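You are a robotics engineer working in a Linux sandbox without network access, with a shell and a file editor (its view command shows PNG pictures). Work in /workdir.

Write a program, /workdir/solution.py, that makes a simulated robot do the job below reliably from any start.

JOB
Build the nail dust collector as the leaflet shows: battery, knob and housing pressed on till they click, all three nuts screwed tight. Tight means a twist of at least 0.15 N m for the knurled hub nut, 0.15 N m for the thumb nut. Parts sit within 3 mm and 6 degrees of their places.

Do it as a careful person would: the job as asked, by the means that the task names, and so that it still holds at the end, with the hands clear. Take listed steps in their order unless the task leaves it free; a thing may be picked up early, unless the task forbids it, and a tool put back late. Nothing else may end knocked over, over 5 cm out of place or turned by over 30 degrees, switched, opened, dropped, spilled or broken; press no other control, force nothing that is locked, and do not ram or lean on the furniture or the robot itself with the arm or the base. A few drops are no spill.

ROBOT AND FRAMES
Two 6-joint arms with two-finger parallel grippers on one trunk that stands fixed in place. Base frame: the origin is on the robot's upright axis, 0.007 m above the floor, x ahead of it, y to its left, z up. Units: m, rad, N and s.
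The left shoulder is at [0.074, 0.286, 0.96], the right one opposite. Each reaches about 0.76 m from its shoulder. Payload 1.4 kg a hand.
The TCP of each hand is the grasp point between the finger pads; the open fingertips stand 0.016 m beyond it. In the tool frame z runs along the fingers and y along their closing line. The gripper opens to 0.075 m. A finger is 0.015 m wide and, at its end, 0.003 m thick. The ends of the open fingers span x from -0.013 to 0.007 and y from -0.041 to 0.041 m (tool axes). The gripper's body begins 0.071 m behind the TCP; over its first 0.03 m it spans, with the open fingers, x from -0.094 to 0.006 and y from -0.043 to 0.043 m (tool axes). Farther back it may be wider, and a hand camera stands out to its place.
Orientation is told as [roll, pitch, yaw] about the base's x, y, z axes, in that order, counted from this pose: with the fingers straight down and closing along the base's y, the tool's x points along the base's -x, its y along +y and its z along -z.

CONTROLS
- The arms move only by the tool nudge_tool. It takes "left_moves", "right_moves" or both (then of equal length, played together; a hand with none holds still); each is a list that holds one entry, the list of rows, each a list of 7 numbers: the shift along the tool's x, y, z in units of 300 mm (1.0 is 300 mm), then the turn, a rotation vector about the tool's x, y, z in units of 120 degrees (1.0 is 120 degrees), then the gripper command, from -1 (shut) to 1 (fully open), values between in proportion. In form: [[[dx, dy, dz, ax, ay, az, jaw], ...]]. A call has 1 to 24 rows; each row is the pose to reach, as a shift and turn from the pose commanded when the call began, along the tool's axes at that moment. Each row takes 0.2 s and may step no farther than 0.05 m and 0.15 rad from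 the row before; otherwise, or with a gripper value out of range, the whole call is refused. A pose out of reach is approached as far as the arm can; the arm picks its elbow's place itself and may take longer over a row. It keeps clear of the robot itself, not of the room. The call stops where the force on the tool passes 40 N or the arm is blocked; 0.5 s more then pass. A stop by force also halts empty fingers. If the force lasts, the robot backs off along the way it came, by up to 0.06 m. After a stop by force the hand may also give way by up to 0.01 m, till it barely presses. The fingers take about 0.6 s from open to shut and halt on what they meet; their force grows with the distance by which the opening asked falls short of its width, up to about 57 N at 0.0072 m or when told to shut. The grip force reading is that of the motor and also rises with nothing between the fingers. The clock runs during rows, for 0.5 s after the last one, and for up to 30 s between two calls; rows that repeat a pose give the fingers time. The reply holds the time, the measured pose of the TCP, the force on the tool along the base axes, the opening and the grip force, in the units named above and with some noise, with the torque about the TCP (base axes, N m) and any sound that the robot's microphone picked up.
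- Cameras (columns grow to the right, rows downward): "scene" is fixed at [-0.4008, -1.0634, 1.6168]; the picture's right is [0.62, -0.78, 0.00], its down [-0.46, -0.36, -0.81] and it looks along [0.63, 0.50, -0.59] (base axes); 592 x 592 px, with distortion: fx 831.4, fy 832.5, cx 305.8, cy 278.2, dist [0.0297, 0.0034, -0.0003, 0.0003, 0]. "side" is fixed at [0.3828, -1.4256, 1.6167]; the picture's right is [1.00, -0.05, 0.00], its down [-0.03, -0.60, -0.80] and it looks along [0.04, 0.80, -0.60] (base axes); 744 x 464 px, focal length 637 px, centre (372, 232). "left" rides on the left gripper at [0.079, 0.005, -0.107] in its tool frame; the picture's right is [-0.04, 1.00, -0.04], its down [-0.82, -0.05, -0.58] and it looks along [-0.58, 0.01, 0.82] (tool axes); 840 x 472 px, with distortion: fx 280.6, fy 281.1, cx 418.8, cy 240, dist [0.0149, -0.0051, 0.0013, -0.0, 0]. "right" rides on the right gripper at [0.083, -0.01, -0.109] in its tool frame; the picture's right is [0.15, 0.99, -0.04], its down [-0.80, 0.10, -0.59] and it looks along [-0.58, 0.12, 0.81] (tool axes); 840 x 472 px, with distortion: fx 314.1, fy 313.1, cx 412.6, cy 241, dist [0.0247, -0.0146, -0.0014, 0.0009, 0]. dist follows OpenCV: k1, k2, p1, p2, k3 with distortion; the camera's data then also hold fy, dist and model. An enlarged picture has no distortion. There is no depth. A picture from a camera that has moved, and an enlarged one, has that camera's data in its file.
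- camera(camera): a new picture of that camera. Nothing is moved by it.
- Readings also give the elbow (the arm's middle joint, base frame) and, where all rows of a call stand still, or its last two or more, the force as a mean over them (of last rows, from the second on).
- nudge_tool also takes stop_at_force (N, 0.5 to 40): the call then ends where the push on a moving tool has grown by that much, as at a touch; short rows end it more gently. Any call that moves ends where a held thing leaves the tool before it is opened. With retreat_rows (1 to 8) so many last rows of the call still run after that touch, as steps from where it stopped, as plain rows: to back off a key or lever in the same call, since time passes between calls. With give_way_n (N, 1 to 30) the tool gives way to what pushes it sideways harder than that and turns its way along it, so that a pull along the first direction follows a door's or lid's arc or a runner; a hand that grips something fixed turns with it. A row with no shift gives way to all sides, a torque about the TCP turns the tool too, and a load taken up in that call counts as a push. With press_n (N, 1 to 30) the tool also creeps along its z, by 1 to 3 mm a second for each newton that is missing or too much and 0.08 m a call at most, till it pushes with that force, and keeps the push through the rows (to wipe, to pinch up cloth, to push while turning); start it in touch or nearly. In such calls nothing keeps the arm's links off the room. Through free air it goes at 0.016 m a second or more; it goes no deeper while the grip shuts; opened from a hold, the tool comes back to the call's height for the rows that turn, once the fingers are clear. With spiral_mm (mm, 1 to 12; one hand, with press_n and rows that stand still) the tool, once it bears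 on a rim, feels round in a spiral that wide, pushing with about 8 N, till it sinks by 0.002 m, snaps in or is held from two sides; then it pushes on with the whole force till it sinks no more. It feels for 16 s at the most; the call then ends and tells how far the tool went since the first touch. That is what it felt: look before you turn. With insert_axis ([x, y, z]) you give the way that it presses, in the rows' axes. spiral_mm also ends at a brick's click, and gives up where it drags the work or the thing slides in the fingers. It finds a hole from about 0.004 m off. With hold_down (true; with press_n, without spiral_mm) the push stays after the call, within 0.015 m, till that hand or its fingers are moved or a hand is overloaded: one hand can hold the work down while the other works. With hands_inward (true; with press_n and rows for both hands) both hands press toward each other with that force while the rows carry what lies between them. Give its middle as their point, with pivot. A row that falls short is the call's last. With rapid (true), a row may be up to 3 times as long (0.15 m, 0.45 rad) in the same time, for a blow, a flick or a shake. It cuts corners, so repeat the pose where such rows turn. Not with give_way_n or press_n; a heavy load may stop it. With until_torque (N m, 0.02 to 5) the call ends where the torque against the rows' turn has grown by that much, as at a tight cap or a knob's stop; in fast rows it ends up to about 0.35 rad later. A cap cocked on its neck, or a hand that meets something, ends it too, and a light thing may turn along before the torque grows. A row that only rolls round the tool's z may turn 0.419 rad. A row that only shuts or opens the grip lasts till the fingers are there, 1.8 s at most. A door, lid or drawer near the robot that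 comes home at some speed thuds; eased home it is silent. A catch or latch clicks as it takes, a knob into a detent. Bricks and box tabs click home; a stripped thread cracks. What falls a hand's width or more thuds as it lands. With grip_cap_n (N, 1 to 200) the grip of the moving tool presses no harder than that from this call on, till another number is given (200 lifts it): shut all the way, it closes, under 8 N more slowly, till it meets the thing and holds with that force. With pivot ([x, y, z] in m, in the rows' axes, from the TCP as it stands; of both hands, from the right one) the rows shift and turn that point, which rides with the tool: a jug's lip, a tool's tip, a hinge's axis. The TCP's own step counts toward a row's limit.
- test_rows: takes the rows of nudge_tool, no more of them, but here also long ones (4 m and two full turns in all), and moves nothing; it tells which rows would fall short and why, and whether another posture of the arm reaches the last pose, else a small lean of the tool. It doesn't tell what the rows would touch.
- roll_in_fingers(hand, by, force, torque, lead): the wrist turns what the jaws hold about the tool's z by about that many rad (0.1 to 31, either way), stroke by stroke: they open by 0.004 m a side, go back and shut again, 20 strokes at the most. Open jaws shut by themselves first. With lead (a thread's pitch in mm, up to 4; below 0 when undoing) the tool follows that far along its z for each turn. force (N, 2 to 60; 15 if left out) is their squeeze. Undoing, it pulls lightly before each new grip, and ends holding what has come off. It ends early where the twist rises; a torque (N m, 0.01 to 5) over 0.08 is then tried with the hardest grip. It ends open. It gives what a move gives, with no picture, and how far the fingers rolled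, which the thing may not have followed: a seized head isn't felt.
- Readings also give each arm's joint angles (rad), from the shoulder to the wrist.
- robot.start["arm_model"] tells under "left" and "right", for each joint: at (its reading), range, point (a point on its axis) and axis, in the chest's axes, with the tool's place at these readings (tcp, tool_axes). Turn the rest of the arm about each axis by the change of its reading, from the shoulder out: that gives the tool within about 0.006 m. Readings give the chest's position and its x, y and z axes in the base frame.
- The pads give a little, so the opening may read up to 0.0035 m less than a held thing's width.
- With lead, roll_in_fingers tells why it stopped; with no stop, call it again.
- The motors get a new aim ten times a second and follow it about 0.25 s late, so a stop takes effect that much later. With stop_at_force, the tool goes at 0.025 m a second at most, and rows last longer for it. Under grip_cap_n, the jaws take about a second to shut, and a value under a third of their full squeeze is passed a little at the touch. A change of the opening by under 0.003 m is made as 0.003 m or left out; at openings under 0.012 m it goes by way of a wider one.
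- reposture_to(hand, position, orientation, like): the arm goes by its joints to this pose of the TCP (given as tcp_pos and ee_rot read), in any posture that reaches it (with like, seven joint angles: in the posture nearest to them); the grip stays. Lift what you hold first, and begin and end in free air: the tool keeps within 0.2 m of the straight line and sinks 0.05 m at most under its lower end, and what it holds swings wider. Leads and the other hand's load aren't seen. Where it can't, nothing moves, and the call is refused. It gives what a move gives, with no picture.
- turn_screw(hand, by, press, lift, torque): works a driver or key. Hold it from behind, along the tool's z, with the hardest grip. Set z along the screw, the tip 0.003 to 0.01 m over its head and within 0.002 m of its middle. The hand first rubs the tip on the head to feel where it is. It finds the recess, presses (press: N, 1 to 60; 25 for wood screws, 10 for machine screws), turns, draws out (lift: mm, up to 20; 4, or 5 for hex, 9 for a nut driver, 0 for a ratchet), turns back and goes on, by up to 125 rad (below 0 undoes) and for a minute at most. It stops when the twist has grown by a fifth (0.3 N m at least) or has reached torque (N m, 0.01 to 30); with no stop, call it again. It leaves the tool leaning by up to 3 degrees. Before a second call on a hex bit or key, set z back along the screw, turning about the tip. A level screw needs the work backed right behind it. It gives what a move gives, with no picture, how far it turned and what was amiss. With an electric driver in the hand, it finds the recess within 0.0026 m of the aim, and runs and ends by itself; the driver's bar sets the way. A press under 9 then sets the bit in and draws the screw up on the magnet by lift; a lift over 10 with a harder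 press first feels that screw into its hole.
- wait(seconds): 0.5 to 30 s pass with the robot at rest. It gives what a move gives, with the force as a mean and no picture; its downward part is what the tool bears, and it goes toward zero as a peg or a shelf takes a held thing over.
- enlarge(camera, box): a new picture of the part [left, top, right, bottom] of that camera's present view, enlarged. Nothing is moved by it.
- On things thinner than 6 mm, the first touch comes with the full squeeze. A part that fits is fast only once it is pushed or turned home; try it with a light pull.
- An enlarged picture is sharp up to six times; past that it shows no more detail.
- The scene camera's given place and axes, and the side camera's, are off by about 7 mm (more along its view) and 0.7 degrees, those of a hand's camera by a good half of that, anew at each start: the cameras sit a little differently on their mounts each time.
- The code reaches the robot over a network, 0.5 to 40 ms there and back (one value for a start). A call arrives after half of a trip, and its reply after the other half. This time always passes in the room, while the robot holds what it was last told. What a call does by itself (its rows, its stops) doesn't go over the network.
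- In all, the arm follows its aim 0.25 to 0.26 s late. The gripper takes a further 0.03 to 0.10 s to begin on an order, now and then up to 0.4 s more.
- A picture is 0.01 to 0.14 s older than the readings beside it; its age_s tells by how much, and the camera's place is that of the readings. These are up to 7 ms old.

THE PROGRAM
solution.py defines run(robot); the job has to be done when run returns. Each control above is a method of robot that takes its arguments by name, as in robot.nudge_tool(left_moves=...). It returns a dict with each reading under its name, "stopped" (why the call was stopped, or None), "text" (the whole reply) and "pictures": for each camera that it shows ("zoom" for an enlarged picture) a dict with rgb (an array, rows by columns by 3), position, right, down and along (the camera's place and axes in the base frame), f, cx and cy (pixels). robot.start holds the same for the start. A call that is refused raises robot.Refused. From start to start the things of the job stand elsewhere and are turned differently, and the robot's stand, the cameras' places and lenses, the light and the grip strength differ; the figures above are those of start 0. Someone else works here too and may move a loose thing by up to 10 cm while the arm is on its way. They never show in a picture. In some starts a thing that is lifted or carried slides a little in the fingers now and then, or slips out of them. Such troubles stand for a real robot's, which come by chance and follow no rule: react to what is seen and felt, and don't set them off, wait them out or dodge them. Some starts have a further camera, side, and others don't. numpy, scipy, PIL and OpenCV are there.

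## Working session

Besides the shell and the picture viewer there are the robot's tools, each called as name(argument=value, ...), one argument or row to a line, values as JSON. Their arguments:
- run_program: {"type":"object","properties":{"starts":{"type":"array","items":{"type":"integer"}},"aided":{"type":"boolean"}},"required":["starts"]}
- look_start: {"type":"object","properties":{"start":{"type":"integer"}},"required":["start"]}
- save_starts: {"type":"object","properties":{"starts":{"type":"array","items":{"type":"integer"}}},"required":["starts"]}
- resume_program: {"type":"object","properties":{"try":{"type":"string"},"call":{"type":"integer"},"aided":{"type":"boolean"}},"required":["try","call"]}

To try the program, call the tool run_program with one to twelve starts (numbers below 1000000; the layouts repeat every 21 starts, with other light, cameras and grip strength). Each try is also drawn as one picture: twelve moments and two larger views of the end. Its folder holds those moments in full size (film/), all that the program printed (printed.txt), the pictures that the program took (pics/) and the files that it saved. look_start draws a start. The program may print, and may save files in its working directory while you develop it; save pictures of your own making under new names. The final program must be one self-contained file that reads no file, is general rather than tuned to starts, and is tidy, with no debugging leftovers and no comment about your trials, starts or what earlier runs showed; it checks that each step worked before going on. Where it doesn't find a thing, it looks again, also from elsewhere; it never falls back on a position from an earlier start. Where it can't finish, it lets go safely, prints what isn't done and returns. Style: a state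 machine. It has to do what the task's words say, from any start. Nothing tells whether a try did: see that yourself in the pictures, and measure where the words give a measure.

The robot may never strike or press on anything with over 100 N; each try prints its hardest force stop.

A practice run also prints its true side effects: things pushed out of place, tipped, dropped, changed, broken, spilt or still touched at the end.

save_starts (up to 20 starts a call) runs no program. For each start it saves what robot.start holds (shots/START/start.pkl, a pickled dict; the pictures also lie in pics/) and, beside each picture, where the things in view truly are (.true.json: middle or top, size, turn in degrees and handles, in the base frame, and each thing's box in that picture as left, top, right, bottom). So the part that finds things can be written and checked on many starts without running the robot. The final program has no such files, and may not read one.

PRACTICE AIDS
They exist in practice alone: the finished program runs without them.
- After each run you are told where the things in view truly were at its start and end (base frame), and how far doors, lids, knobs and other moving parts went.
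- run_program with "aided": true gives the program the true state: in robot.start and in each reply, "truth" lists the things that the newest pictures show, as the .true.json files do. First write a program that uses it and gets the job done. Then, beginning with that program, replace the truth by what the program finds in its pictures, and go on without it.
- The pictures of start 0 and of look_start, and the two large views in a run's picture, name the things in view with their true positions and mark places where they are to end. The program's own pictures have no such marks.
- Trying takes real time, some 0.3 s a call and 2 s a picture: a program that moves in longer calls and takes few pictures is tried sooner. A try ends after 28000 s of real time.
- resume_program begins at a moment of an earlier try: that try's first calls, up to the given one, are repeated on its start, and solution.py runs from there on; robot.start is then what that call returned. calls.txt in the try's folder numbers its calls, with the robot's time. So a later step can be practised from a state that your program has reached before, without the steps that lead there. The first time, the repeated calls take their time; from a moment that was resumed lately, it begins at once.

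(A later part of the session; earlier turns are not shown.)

run_program(
  starts=[359,360,361,362,363,364,365,366,367,368,369,347],
  aided=true,
)

```text
start 359: the program ran to its end; ended at 1313 s after 1005 calls; force stops 0; side effects: none; picture: runs/043_start359/film.png
truly, at the start (base frame, m): collector chassis middle [0.498, -0.21, 0.764], turned -99.0 degrees; fan damper middle [0.379, -0.095, 0.749], turned 70.0 degrees; fan damper middle [0.344, -0.218, 0.749], turned 175.0 degrees; fan damper middle [0.356, 0.141, 0.749], turned 153.0 degrees; fan damper middle [0.346, -0.034, 0.756], turned 99.0 degrees; fan motor middle [0.42, 0.026, 0.774], turned -180.0 degrees; impeller middle [0.584, -0.042, 0.76], turned 90.0 degrees; pleated filter middle [0.484, -0.396, 0.764], turned 74.0 degrees; top grille middle [0.469, -0.619, 0.76], turned -144.0 degrees; battery pack middle [0.238, -0.509, 0.764], turned 169.0 degrees; speed knob middle [0.312, -0.254, 0.751], turned 59.0 degrees; knurled hub nut middle [0.291, -0.417, 0.757], turned -159.0 degrees; fan housing middle [0.588, 0.147, 0.794], turned -100.0 degrees; thumb nut middle [0.385, -0.235, 0.749], turned 51.0 degrees; thumb nut middle [0.312, -0.655, 0.749], turned -85.0 degrees; filter board middle [0.418, -0.472, 0.747], turned -101.0 degrees
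truly, at the end (base frame, m): collector chassis middle [0.499, -0.209, 0.764], turned -100.0 degrees; fan damper middle [0.473, -0.138, 0.76], turned 43.0 degrees; fan damper middle [0.548, -0.151, 0.76], turned 176.0 degrees; fan damper middle [0.535, -0.227, 0.76], turned 83.0 degrees; fan damper middle [0.46, -0.213, 0.76], turned 87.0 degrees; fan motor middle [0.504, -0.183, 0.787], turned 169.0 degrees; impeller middle [0.504, -0.182, 0.791], turned 79.0 degrees; pleated filter middle [0.504, -0.183, 0.827], turned 81.0 degrees; top grille middle [0.504, -0.183, 0.834], turned 80.0 degrees; battery pack middle [0.513, -0.277, 0.781], turned -100.0 degrees; speed knob middle [0.455, -0.266, 0.783], turned 78.0 degrees; knurled hub nut middle [0.504, -0.183, 0.805], turned -98.0 degrees; fan housing middle [0.504, -0.183, 0.798], turned -100.0 degrees; thumb nut middle [0.437, -0.171, 0.835], turned 165.0 degrees; thumb nut middle [0.57, -0.194, 0.835], turned -72.0 degrees; filter board middle [0.418, -0.472, 0.747], turned -101.0 degrees
INSERT: INJECTED after thread
INSERT: INJECTED after thread
INSERT: INJECTED after thread
The dust collector is built.

start 360: the program ran to its end; ended at 1418 s after 1083 calls; force stops 0; side effects: none; picture: runs/043_start360/film.png
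truly, at the start (base frame, m): collector chassis middle [0.487, -0.101, 0.761], turned -106.0 degrees; fan damper middle [0.406, 0.32, 0.754], turned 113.0 degrees; fan damper middle [0.646, 0.112, 0.746], turned 78.0 degrees; fan damper middle [0.426, 0.407, 0.745], turned -28.0 degrees; fan damper middle [0.365, 0.334, 0.754], turned -177.0 degrees; fan motor middle [0.379, 0.145, 0.771], turned 79.0 degrees; impeller middle [0.502, 0.082, 0.757], turned -161.0 degrees; pleated filter middle [0.326, -0.073, 0.752], turned -102.0 degrees; top grille middle [0.461, -0.5, 0.757], turned -65.0 degrees; battery pack middle [0.214, -0.383, 0.763], turned 168.0 degrees; speed knob middle [0.338, -0.35, 0.756], turned 81.0 degrees; knurled hub nut middle [0.387, -0.29, 0.754], turned -177.0 degrees; fan housing middle [0.579, 0.219, 0.791], turned 32.0 degrees; thumb nut middle [0.281, -0.55, 0.746], turned -38.0 degrees; thumb nut middle [0.373, -0.238, 0.755], turned -83.0 degrees; fan board middle [0.491, 0.177, 0.744], turned -100.0 degrees
truly, at the end (base frame, m): collector chassis middle [0.487, -0.098, 0.761], turned -110.0 degrees; fan damper middle [0.472, -0.025, 0.757], turned 76.0 degrees; fan damper middle [0.518, -0.122, 0.757], turned -62.0 degrees; fan damper middle [0.447, -0.096, 0.757], turned -72.0 degrees; fan damper middle [0.544, -0.05, 0.757], turned 168.0 degrees; fan motor middle [0.496, -0.073, 0.784], turned 70.0 degrees; impeller middle [0.496, -0.073, 0.787], turned 178.0 degrees; pleated filter middle [0.495, -0.073, 0.824], turned -110.0 degrees; top grille middle [0.495, -0.073, 0.83], turned -110.0 degrees; battery pack middle [0.488, -0.167, 0.778], turned 70.0 degrees; speed knob middle [0.433, -0.147, 0.78], turned 122.0 degrees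; knurled hub nut middle [0.496, -0.073, 0.802], turned 150.0 degrees; fan housing middle [0.495, -0.073, 0.794], turned 70.0 degrees; thumb nut middle [0.559, -0.096, 0.832], turned 77.0 degrees; thumb nut middle [0.432, -0.051, 0.832], turned -12.0 degrees; filter board middle [0.384, -0.36, 0.744], turned -102.0 degrees
APPROACH: the damper is not where it was expected
The dust collector is built.

start 361: the program ran to its end; ended at 1272 s after 1002 calls; force stops 0; side effects: none; picture: runs/043_start361/film.png
truly, at the start (base frame, m): collector chassis middle [0.467, -0.175, 0.754], turned -81.0 degrees; fan damper middle [0.348, -0.048, 0.748], turned -39.0 degrees; fan damper middle [0.272, 0.083, 0.748], turned -9.0 degrees; fan damper middle [0.321, 0.247, 0.739], turned 123.0 degrees; fan damper middle [0.28, -0.001, 0.748], turned 99.0 degrees; fan motor middle [0.305, -0.166, 0.756], turned -120.0 degrees; impeller middle [0.502, 0.009, 0.751], turned 10.0 degrees; pleated filter middle [0.524, -0.373, 0.754], turned 6.0 degrees; top grille middle [0.567, -0.52, 0.751], turned -70.0 degrees; battery pack middle [0.439, -0.394, 0.758], turned -72.0 degrees; speed knob middle [0.294, -0.464, 0.741], turned -3.0 degrees; knurled hub nut middle [0.363, -0.294, 0.74], turned 122.0 degrees; fan housing middle [0.508, 0.148, 0.784], turned 25.0 degrees; thumb nut middle [0.397, -0.666, 0.74], turned 132.0 degrees; thumb nut middle [0.528, -0.653, 0.74], turned 153.0 degrees; fan board middle [0.408, 0.078, 0.738], turned -82.0 degrees
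truly, at the end (base frame, m): collector chassis middle [0.468, -0.173, 0.754], turned -83.0 degrees; fan damper middle [0.424, -0.115, 0.75], turned -35.0 degrees; fan damper middle [0.433, -0.189, 0.75], turned -53.0 degrees; fan damper middle [0.507, -0.18, 0.75], turned 58.0 degrees; fan damper middle [0.497, -0.106, 0.75], turned 84.0 degrees; fan motor middle [0.465, -0.148, 0.777], turned -84.0 degrees; impeller middle [0.466, -0.148, 0.78], turned 1.0 degrees; pleated filter middle [0.465, -0.148, 0.816], turned 97.0 degrees; top grille middle [0.465, -0.149, 0.822], turned -83.0 degrees; battery pack middle [0.5, -0.233, 0.772], turned -83.0 degrees; speed knob middle [0.443, -0.24, 0.773], turned 35.0 degrees; knurled hub nut middle [0.465, -0.148, 0.794], turned -38.0 degrees; fan housing middle [0.465, -0.148, 0.787], turned -83.0 degrees; thumb nut middle [0.53, -0.14, 0.823], turned 33.0 degrees; thumb nut middle [0.4, -0.156, 0.823], turned 3.0 degrees; fan board middle [0.408, 0.078, 0.738], turned -82.0 degrees
APPROACH: the thumb nut is not where it was expected
The dust collector is built.

start 362: the program ran to its end; ended at 1364 s after 1064 calls; force stops 0; side effects: none; picture: runs/043_start362/film.png
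truly, at the start (base frame, m): collector chassis middle [0.502, -0.073, 0.767], turned -97.0 degrees; fan damper middle [0.324, 0.218, 0.752], turned 134.0 degrees; fan damper middle [0.537, 0.378, 0.752], turned 109.0 degrees; fan damper middle [0.377, 0.271, 0.76], turned 11.0 degrees; fan damper middle [0.401, -0.021, 0.752], turned 4.0 degrees; fan motor middle [0.39, 0.077, 0.777], turned -138.0 degrees; impeller middle [0.594, 0.112, 0.764], turned -43.0 degrees; pleated filter middle [0.564, -0.301, 0.767], turned 149.0 degrees; top grille middle [0.557, -0.461, 0.764], turned 44.0 degrees; battery pack middle [0.347, -0.451, 0.771], turned -127.0 degrees; speed knob middle [0.338, -0.392, 0.763], turned -123.0 degrees; knurled hub nut middle [0.625, -0.071, 0.752], turned -79.0 degrees; fan housing middle [0.536, 0.255, 0.798], turned -172.0 degrees; thumb nut middle [0.282, -0.526, 0.753], turned 160.0 degrees; thumb nut middle [0.423, -0.55, 0.753], turned -107.0 degrees; fan board middle [0.5, 0.204, 0.751], turned -96.0 degrees
truly, at the end (base frame, m): collector chassis middle [0.503, -0.073, 0.767], turned -98.0 degrees; fan damper middle [0.55, -0.013, 0.763], turned 88.0 degrees; fan damper middle [0.54, -0.089, 0.763], turned -41.0 degrees; fan damper middle [0.463, -0.079, 0.763], turned -21.0 degrees; fan damper middle [0.474, -0.003, 0.763], turned 17.0 degrees; fan motor middle [0.507, -0.046, 0.791], turned -98.0 degrees; impeller middle [0.507, -0.046, 0.794], turned -103.0 degrees; pleated filter middle [0.507, -0.046, 0.831], turned -97.0 degrees; top grille middle [0.506, -0.046, 0.837], turned 83.0 degrees; battery pack middle [0.519, -0.14, 0.785], turned -97.0 degrees; speed knob middle [0.46, -0.132, 0.787], turned 170.0 degrees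; knurled hub nut middle [0.507, -0.046, 0.809], turned 122.0 degrees; fan housing middle [0.507, -0.046, 0.801], turned 83.0 degrees; thumb nut middle [0.439, -0.037, 0.839], turned 122.0 degrees; thumb nut middle [0.574, -0.055, 0.839], turned 152.0 degrees; filter board middle [0.467, -0.345, 0.751], turned -108.0 degrees
INSERT: INJECTED after thread
INSERT: INJECTED after thread
INSERT: INJECTED after thread
The dust collector is built.

start 363: the program ran to its end; ended at 1367 s after 1130 calls; force stops 0; side effects: none; picture: runs/043_start363/film.png
truly, at the start (base frame, m): collector chassis middle [0.532, -0.125, 0.77], turned -98.0 degrees; fan damper middle [0.38, 0.163, 0.755], turned 85.0 degrees; fan damper middle [0.384, -0.053, 0.755], turned -6.0 degrees; fan damper middle [0.374, 0.051, 0.755], turned -103.0 degrees; fan damper middle [0.521, 0.157, 0.762], turned 175.0 degrees; fan motor middle [0.525, 0.05, 0.779], turned -22.0 degrees; impeller middle [0.639, 0.056, 0.766], turned -129.0 degrees; pleated filter middle [0.59, -0.342, 0.769], turned 145.0 degrees; top grille middle [0.534, -0.486, 0.766], turned 111.0 degrees; battery pack middle [0.373, -0.342, 0.773], turned 171.0 degrees; speed knob middle [0.401, -0.121, 0.757], turned -21.0 degrees; knurled hub nut middle [0.405, -0.585, 0.755], turned 179.0 degrees; fan housing middle [0.684, 0.187, 0.799], turned -161.0 degrees; thumb nut middle [0.455, -0.37, 0.763], turned -72.0 degrees; thumb nut middle [0.428, -0.204, 0.756], turned -178.0 degrees; fan board middle [0.563, 0.141, 0.753], turned -98.0 degrees
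truly, at the end (base frame, m): collector chassis middle [0.533, -0.125, 0.77], turned -104.0 degrees; fan damper middle [0.567, -0.145, 0.766], turned 8.0 degrees; fan damper middle [0.512, -0.054, 0.766], turned 2.0 degrees; fan damper middle [0.585, -0.072, 0.766], turned -106.0 degrees; fan damper middle [0.494, -0.127, 0.766], turned 154.0 degrees; fan motor middle [0.539, -0.1, 0.793], turned -15.0 degrees; impeller middle [0.54, -0.1, 0.796], turned 180.0 degrees; pleated filter middle [0.54, -0.1, 0.832], turned -104.0 degrees; top grille middle [0.54, -0.099, 0.838], turned 76.0 degrees; battery pack middle [0.542, -0.192, 0.787], turned 76.0 degrees; speed knob middle [0.486, -0.178, 0.789], turned -30.0 degrees; knurled hub nut middle [0.539, -0.1, 0.81], turned -180.0 degrees; fan housing middle [0.54, -0.099, 0.803], turned -104.0 degrees; thumb nut middle [0.604, -0.115, 0.84], turned -172.0 degrees; thumb nut middle [0.475, -0.084, 0.84], turned 119.0 degrees; filter board middle [0.512, -0.393, 0.753], turned -94.0 degrees
The dust collector is built.

start 364: the program ran to its end; ended at 1602 s after 1246 calls; force stops 0; side effects: none; picture: runs/043_start364/film.png
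truly, at the start (base frame, m): collector chassis middle [0.562, -0.171, 0.757], turned -90.0 degrees; fan damper middle [0.355, -0.058, 0.742], turned -118.0 degrees; fan damper middle [0.357, 0.195, 0.742], turned 32.0 degrees; fan damper middle [0.379, 0.244, 0.75], turned -15.0 degrees; fan damper middle [0.351, -0.154, 0.742], turned -34.0 degrees; fan motor middle [0.457, 0.031, 0.767], turned 51.0 degrees; impeller middle [0.592, 0.026, 0.753], turned -120.0 degrees; pleated filter middle [0.601, -0.382, 0.757], turned 78.0 degrees; top grille middle [0.562, -0.567, 0.753], turned 81.0 degrees; battery pack middle [0.411, -0.061, 0.757], turned -112.0 degrees; speed knob middle [0.393, -0.245, 0.744], turned 106.0 degrees; knurled hub nut middle [0.449, -0.168, 0.742], turned 60.0 degrees; fan housing middle [0.555, 0.186, 0.787], turned -29.0 degrees; thumb nut middle [0.408, -0.453, 0.751], turned 34.0 degrees; thumb nut middle [0.526, -0.352, 0.751], turned 8.0 degrees; fan board middle [0.518, 0.117, 0.741], turned -91.0 degrees
truly, at the end (base frame, m): collector chassis middle [0.493, -0.183, 0.757], turned -87.0 degrees; fan damper middle [0.528, -0.118, 0.753], turned -140.0 degrees; fan damper middle [0.457, -0.196, 0.753], turned 31.0 degrees; fan damper middle [0.531, -0.192, 0.753], turned -87.0 degrees; fan damper middle [0.453, -0.121, 0.753], turned -7.0 degrees; fan motor middle [0.492, -0.157, 0.78], turned 2.0 degrees; impeller middle [0.493, -0.157, 0.783], turned -148.0 degrees; pleated filter middle [0.493, -0.156, 0.819], turned 92.0 degrees; top grille middle [0.493, -0.157, 0.825], turned 93.0 degrees; battery pack middle [0.52, -0.245, 0.775], turned -87.0 degrees; speed knob middle [0.463, -0.247, 0.776], turned 107.0 degrees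; knurled hub nut middle [0.492, -0.157, 0.797], turned 8.0 degrees; fan housing middle [0.492, -0.157, 0.79], turned -88.0 degrees; thumb nut middle [0.558, -0.154, 0.826], turned -64.0 degrees; thumb nut middle [0.426, -0.16, 0.826], turned -36.0 degrees; filter board middle [0.517, -0.468, 0.741], turned -96.0 degrees
The dust collector is built.

start 365: the program ran to its end; ended at 1504 s after 1300 calls; force stops 0; side effects: none; picture: runs/043_start365/film.png
truly, at the start (base frame, m): collector chassis middle [0.458, -0.297, 0.767], turned -100.0 degrees; fan damper middle [0.322, 0.093, 0.75], turned 139.0 degrees; fan damper middle [0.61, -0.04, 0.758], turned 45.0 degrees; fan damper middle [0.353, 0.03, 0.758], turned 175.0 degrees; fan damper middle [0.392, 0.068, 0.758], turned 107.0 degrees; fan motor middle [0.442, 0.207, 0.774], turned -111.0 degrees; impeller middle [0.5, -0.092, 0.762], turned -126.0 degrees; pleated filter middle [0.475, -0.52, 0.766], turned -17.0 degrees; top grille middle [0.455, -0.674, 0.762], turned 168.0 degrees; battery pack middle [0.274, -0.438, 0.77], turned 77.0 degrees; speed knob middle [0.344, -0.271, 0.753], turned 100.0 degrees; knurled hub nut middle [0.225, -0.571, 0.759], turned -25.0 degrees; fan housing middle [0.558, 0.064, 0.799], turned 77.0 degrees; thumb nut middle [0.339, -0.333, 0.751], turned -51.0 degrees; thumb nut middle [0.214, -0.644, 0.759], turned 88.0 degrees; fan board middle [0.488, 0.003, 0.749], turned -103.0 degrees
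truly, at the end (base frame, m): collector chassis middle [0.458, -0.296, 0.767], turned -100.0 degrees; fan damper middle [0.496, -0.316, 0.762], turned 69.0 degrees; fan damper middle [0.43, -0.221, 0.762], turned 1.0 degrees; fan damper middle [0.511, -0.235, 0.762], turned 150.0 degrees; fan damper middle [0.416, -0.301, 0.762], turned 69.0 degrees; fan motor middle [0.463, -0.269, 0.792], turned -101.0 degrees; impeller middle [0.464, -0.269, 0.795], turned -132.0 degrees; pleated filter middle [0.464, -0.269, 0.834], turned -100.0 degrees; top grille middle [0.463, -0.268, 0.841], turned -100.0 degrees; battery pack middle [0.472, -0.369, 0.785], turned 80.0 degrees; speed knob middle [0.41, -0.358, 0.787], turned 106.0 degrees; knurled hub nut middle [0.463, -0.269, 0.811], turned -36.0 degrees; fan housing middle [0.463, -0.268, 0.803], turned 80.0 degrees; thumb nut middle [0.392, -0.256, 0.843], turned -40.0 degrees; thumb nut middle [0.222, -0.63, 0.759], turned 94.0 degrees; filter board middle [0.366, -0.564, 0.749], turned -108.0 degrees
INSERT: INJECTED after thread
INSERT: INJECTED after thread
Not done: thumb nut screwed tight.

start 366: the program ran to its end; ended at 1566 s after 1193 calls; force stops 0; side effects: none; picture: runs/043_start366/film.png
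truly, at the start (base frame, m): collector chassis middle [0.535, -0.074, 0.76], turned -88.0 degrees; fan damper middle [0.479, 0.384, 0.744], turned 44.0 degrees; fan damper middle [0.56, 0.352, 0.744], turned -161.0 degrees; fan damper middle [0.382, 0.165, 0.744], turned 59.0 degrees; fan damper middle [0.653, -0.023, 0.744], turned -109.0 degrees; fan motor middle [0.486, 0.13, 0.769], turned -22.0 degrees; impeller middle [0.642, 0.08, 0.756], turned -135.0 degrees; pleated filter middle [0.553, -0.337, 0.76], turned 95.0 degrees; top grille middle [0.525, -0.482, 0.756], turned -112.0 degrees; battery pack middle [0.432, -0.236, 0.755], turned -10.0 degrees; speed knob middle [0.438, 0.018, 0.747], turned 24.0 degrees; knurled hub nut middle [0.371, -0.264, 0.745], turned 51.0 degrees; fan housing middle [0.617, 0.244, 0.789], turned -165.0 degrees; thumb nut middle [0.437, -0.172, 0.745], turned 39.0 degrees; thumb nut middle [0.378, -0.344, 0.754], turned -86.0 degrees; fan board middle [0.556, 0.187, 0.743], turned -93.0 degrees
truly, at the end (base frame, m): collector chassis middle [0.535, -0.072, 0.76], turned -90.0 degrees; fan damper middle [0.573, -0.083, 0.756], turned -37.0 degrees; fan damper middle [0.498, -0.083, 0.756], turned -26.0 degrees; fan damper middle [0.498, -0.009, 0.756], turned 22.0 degrees; fan damper middle [0.572, -0.009, 0.756], turned -90.0 degrees; fan motor middle [0.535, -0.046, 0.783], turned -90.0 degrees; impeller middle [0.535, -0.046, 0.786], turned -166.0 degrees; pleated filter middle [0.535, -0.046, 0.821], turned 90.0 degrees; top grille middle [0.534, -0.046, 0.828], turned 90.0 degrees; battery pack middle [0.56, -0.135, 0.777], turned 91.0 degrees; speed knob middle [0.502, -0.135, 0.779], turned 30.0 degrees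; knurled hub nut middle [0.535, -0.046, 0.8], turned -40.0 degrees; fan housing middle [0.535, -0.046, 0.793], turned 90.0 degrees; thumb nut middle [0.601, -0.046, 0.829], turned -179.0 degrees; thumb nut middle [0.469, -0.046, 0.829], turned 40.0 degrees; filter board middle [0.489, -0.406, 0.743], turned -87.0 degrees
CARRY: the right arm was stopped: stopped in row 9 (right hand): the held thing left the tool; the commanded pose is now the measured one
The dust collector is built.

start 367: the program ran to its end; ended at 1676 s after 1262 calls; force stops 0; side effects: none; picture: runs/043_start367/film.png
truly, at the start (base frame, m): collector chassis middle [0.561, -0.099, 0.769], turned -79.0 degrees; fan damper middle [0.35, 0.127, 0.761], turned 117.0 degrees; fan damper middle [0.317, 0.209, 0.761], turned 166.0 degrees; fan damper middle [0.393, 0.234, 0.761], turned -152.0 degrees; fan damper middle [0.453, 0.054, 0.761], turned -109.0 degrees; fan motor middle [0.431, -0.123, 0.77], turned 92.0 degrees; impeller middle [0.497, 0.108, 0.764], turned -131.0 degrees; pleated filter middle [0.572, -0.3, 0.768], turned 41.0 degrees; top grille middle [0.681, -0.494, 0.763], turned -7.0 degrees; battery pack middle [0.429, -0.287, 0.772], turned 20.0 degrees; speed knob middle [0.734, -0.324, 0.756], turned 129.0 degrees; knurled hub nut middle [0.451, -0.603, 0.754], turned -62.0 degrees; fan housing middle [0.506, 0.247, 0.798], turned 88.0 degrees; thumb nut middle [0.544, -0.516, 0.759], turned -85.0 degrees; thumb nut middle [0.491, -0.462, 0.762], turned -76.0 degrees; fan board middle [0.464, 0.163, 0.752], turned -75.0 degrees
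truly, at the end (base frame, m): collector chassis middle [0.458, -0.108, 0.769], turned -87.0 degrees; fan damper middle [0.493, -0.041, 0.765], turned 77.0 degrees; fan damper middle [0.421, -0.121, 0.765], turned 147.0 degrees; fan damper middle [0.497, -0.117, 0.765], turned 136.0 degrees; fan damper middle [0.417, -0.045, 0.765], turned -149.0 degrees; fan motor middle [0.457, -0.081, 0.792], turned 92.0 degrees; impeller middle [0.457, -0.081, 0.795], turned 166.0 degrees; pleated filter middle [0.456, -0.081, 0.832], turned 93.0 degrees; top grille middle [0.458, -0.081, 0.838], turned 93.0 degrees; battery pack middle [0.486, -0.171, 0.786], turned 93.0 degrees; speed knob middle [0.428, -0.174, 0.788], turned 154.0 degrees; knurled hub nut middle [0.457, -0.081, 0.81], turned -135.0 degrees; fan housing middle [0.457, -0.081, 0.802], turned 93.0 degrees; thumb nut middle [0.524, -0.078, 0.84], turned -155.0 degrees; thumb nut middle [0.39, -0.084, 0.84], turned 169.0 degrees; fan board middle [0.464, 0.163, 0.752], turned -75.0 degrees
SET_DOWN: the knob is not where it was expected
The dust collector is built.

start 368: the program ran to its end; ended at 1111 s after 882 calls; force stops 0; side effects: none; picture: runs/043_start368/film.png
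truly, at the start (base frame, m): collector chassis middle [0.573, -0.085, 0.758], turned -83.0 degrees; fan damper middle [0.326, 0.274, 0.75], turned -91.0 degrees; fan damper middle [0.348, 0.212, 0.75], turned 20.0 degrees; fan damper middle [0.369, 0.07, 0.75], turned -178.0 degrees; fan damper middle [0.392, 0.309, 0.75], turned -44.0 degrees; fan motor middle [0.453, 0.075, 0.768], turned 72.0 degrees; impeller middle [0.572, 0.09, 0.753], turned -117.0 degrees; pleated filter middle [0.646, -0.285, 0.757], turned 112.0 degrees; top grille middle [0.717, -0.463, 0.753], turned -113.0 degrees; battery pack middle [0.434, -0.274, 0.761], turned -158.0 degrees; speed knob middle [0.543, -0.225, 0.752], turned 124.0 degrees; knurled hub nut middle [0.466, -0.472, 0.75], turned -4.0 degrees; fan housing middle [0.551, 0.25, 0.789], turned 30.0 degrees; thumb nut middle [0.615, -0.565, 0.743], turned -5.0 degrees; thumb nut middle [0.481, -0.328, 0.751], turned 49.0 degrees; fan board middle [0.485, 0.177, 0.74], turned -80.0 degrees
truly, at the end (base frame, m): collector chassis middle [0.411, -0.296, 0.767], turned 149.0 degrees; fan damper middle [0.421, -0.255, 0.766], turned 128.0 degrees; fan damper middle [0.45, -0.364, 0.769], turned 114.0 degrees; fan damper middle [0.488, -0.295, 0.782], turned 68.0 degrees; fan damper middle [0.383, -0.324, 0.753], turned 177.0 degrees; fan motor middle [0.428, -0.312, 0.795], turned 149.0 degrees; impeller middle [0.428, -0.312, 0.799], turned 134.0 degrees; pleated filter middle [0.649, -0.282, 0.757], turned 110.0 degrees; top grille middle [0.718, -0.463, 0.753], turned -113.0 degrees; battery pack middle [0.338, -0.285, 0.767], turned 149.0 degrees; speed knob middle [0.366, -0.232, 0.779], turned 66.0 degrees;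 knurled hub nut middle [0.424, -0.313, 0.813], turned 143.0 degrees; fan housing middle [0.551, 0.25, 0.789], turned 30.0 degrees; thumb nut middle [0.615, -0.565, 0.743], turned -5.0 degrees; thumb nut middle [0.472, -0.332, 0.753], turned 46.0 degrees; fan board middle [0.485, 0.177, 0.74], turned -80.0 degrees
CHECK: the damper does not sit in its place
INSERT: the chassis is not where it was expected
INSERT: the chassis is not where it was expected
CHECK: the damper does not sit in its place
APPROACH: the motor is not where it was expected
SCREW: the fingers missed the hub nut
SCREW: the chassis is not where it was expected
SCREW: the chassis is not where it was expected
SCREW: the chassis is not where it was expected
SCREW: the chassis is not where it was expected
Not done: hub nut screwed tight; housing put in place; grille used crosswise to press the housing home; filter put in place; grille put in place; thumb nut screwed tight; thumb nut screwed tight.

start 369: the program ran to its end; ended at 1354 s after 1045 calls; force stops 0; side effects: none; picture: runs/043_start369/film.png
truly, at the start (base frame, m): collector chassis middle [0.506, -0.332, 0.764], turned -105.0 degrees; fan damper middle [0.578, 0.182, 0.748], turned 89.0 degrees; fan damper middle [0.38, -0.126, 0.756], turned 159.0 degrees; fan damper middle [0.505, 0.16, 0.748], turned 68.0 degrees; fan damper middle [0.635, -0.277, 0.748], turned 76.0 degrees; fan motor middle [0.48, -0.114, 0.774], turned -68.0 degrees; impeller middle [0.347, -0.322, 0.751], turned 152.0 degrees; pleated filter middle [0.485, -0.526, 0.763], turned -118.0 degrees; top grille middle [0.476, -0.698, 0.759], turned -53.0 degrees; battery pack middle [0.338, -0.439, 0.767], turned 86.0 degrees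; speed knob middle [0.281, -0.753, 0.75], turned 86.0 degrees; knurled hub nut middle [0.302, -0.471, 0.756], turned -58.0 degrees; fan housing middle [0.561, 0.004, 0.795], turned -126.0 degrees; thumb nut middle [0.266, -0.406, 0.749], turned 59.0 degrees; thumb nut middle [0.225, -0.736, 0.749], turned -97.0 degrees; filter board middle [0.397, -0.586, 0.746], turned -108.0 degrees
truly, at the end (base frame, m): collector chassis middle [0.507, -0.332, 0.764], turned -105.0 degrees; fan damper middle [0.563, -0.278, 0.759], turned 149.0 degrees; fan motor middle [0.515, -0.306, 0.788], turned -16.0 degrees; impeller middle [0.515, -0.306, 0.791], turned 148.0 degrees; pleated filter middle [0.515, -0.306, 0.829], turned -105.0 degrees; top grille middle [0.515, -0.306, 0.836], turned 74.0 degrees; battery pack middle [0.514, -0.404, 0.782], turned -105.0 degrees; speed knob middle [0.455, -0.388, 0.784], turned 116.0 degrees; knurled hub nut middle [0.515, -0.306, 0.806], turned 60.0 degrees; fan housing middle [0.514, -0.306, 0.799], turned -105.0 degrees; thumb nut middle [0.447, -0.287, 0.838], turned -148.0 degrees; thumb nut middle [0.582, -0.324, 0.838], turned 168.0 degrees; filter board middle [0.397, -0.586, 0.746], turned -108.0 degrees
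CARRY: the right arm was stopped: stopped in row 3 (right hand): the held thing left the tool; the commanded pose is now the measured one
The dust collector is built.

start 347: the program ran to its end; ended at 1548 s after 1175 calls; force stops 0; side effects: none; picture: runs/043_start347/film.png
truly, at the start (base frame, m): collector chassis middle [0.573, -0.085, 0.758], turned -83.0 degrees; fan damper middle [0.326, 0.274, 0.75], turned -91.0 degrees; fan damper middle [0.348, 0.212, 0.75], turned 20.0 degrees; fan damper middle [0.369, 0.07, 0.75], turned -178.0 degrees; fan damper middle [0.392, 0.309, 0.75], turned -44.0 degrees; fan motor middle [0.453, 0.075, 0.768], turned 72.0 degrees; impeller middle [0.572, 0.09, 0.753], turned -117.0 degrees; pleated filter middle [0.646, -0.285, 0.757], turned 112.0 degrees; top grille middle [0.717, -0.463, 0.753], turned -113.0 degrees; battery pack middle [0.434, -0.274, 0.761], turned -158.0 degrees; speed knob middle [0.543, -0.225, 0.752], turned 124.0 degrees; knurled hub nut middle [0.466, -0.472, 0.75], turned -4.0 degrees; fan housing middle [0.551, 0.25, 0.789], turned 30.0 degrees; thumb nut middle [0.615, -0.565, 0.743], turned -5.0 degrees; thumb nut middle [0.481, -0.328, 0.751], turned 49.0 degrees; fan board middle [0.485, 0.177, 0.74], turned -80.0 degrees
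truly, at the end (base frame, m): collector chassis middle [0.458, -0.089, 0.758], turned -79.0 degrees; fan damper middle [0.422, -0.109, 0.754], turned -100.0 degrees; fan damper middle [0.484, -0.015, 0.754], turned 4.0 degrees; fan damper middle [0.406, -0.031, 0.754], turned -162.0 degrees; fan damper middle [0.5, -0.093, 0.754], turned -59.0 degrees; fan motor middle [0.453, -0.062, 0.782], turned 11.0 degrees; impeller middle [0.453, -0.063, 0.786], turned -157.0 degrees; pleated filter middle [0.453, -0.063, 0.824], turned -78.0 degrees; top grille middle [0.454, -0.063, 0.831], turned -78.0 degrees; battery pack middle [0.497, -0.15, 0.776], turned -79.0 degrees; speed knob middle [0.437, -0.162, 0.778], turned 148.0 degrees; knurled hub nut middle [0.453, -0.062, 0.801], turned -85.0 degrees; fan housing middle [0.453, -0.062, 0.793], turned -78.0 degrees; thumb nut middle [0.384, -0.076, 0.832], turned -110.0 degrees; thumb nut middle [0.522, -0.048, 0.832], turned -90.0 degrees; fan board middle [0.485, 0.177, 0.74], turned -80.0 degrees
INSERT: the chassis is not where it was expected
INSERT: the chassis is not where it was expected
The dust collector is built.
```

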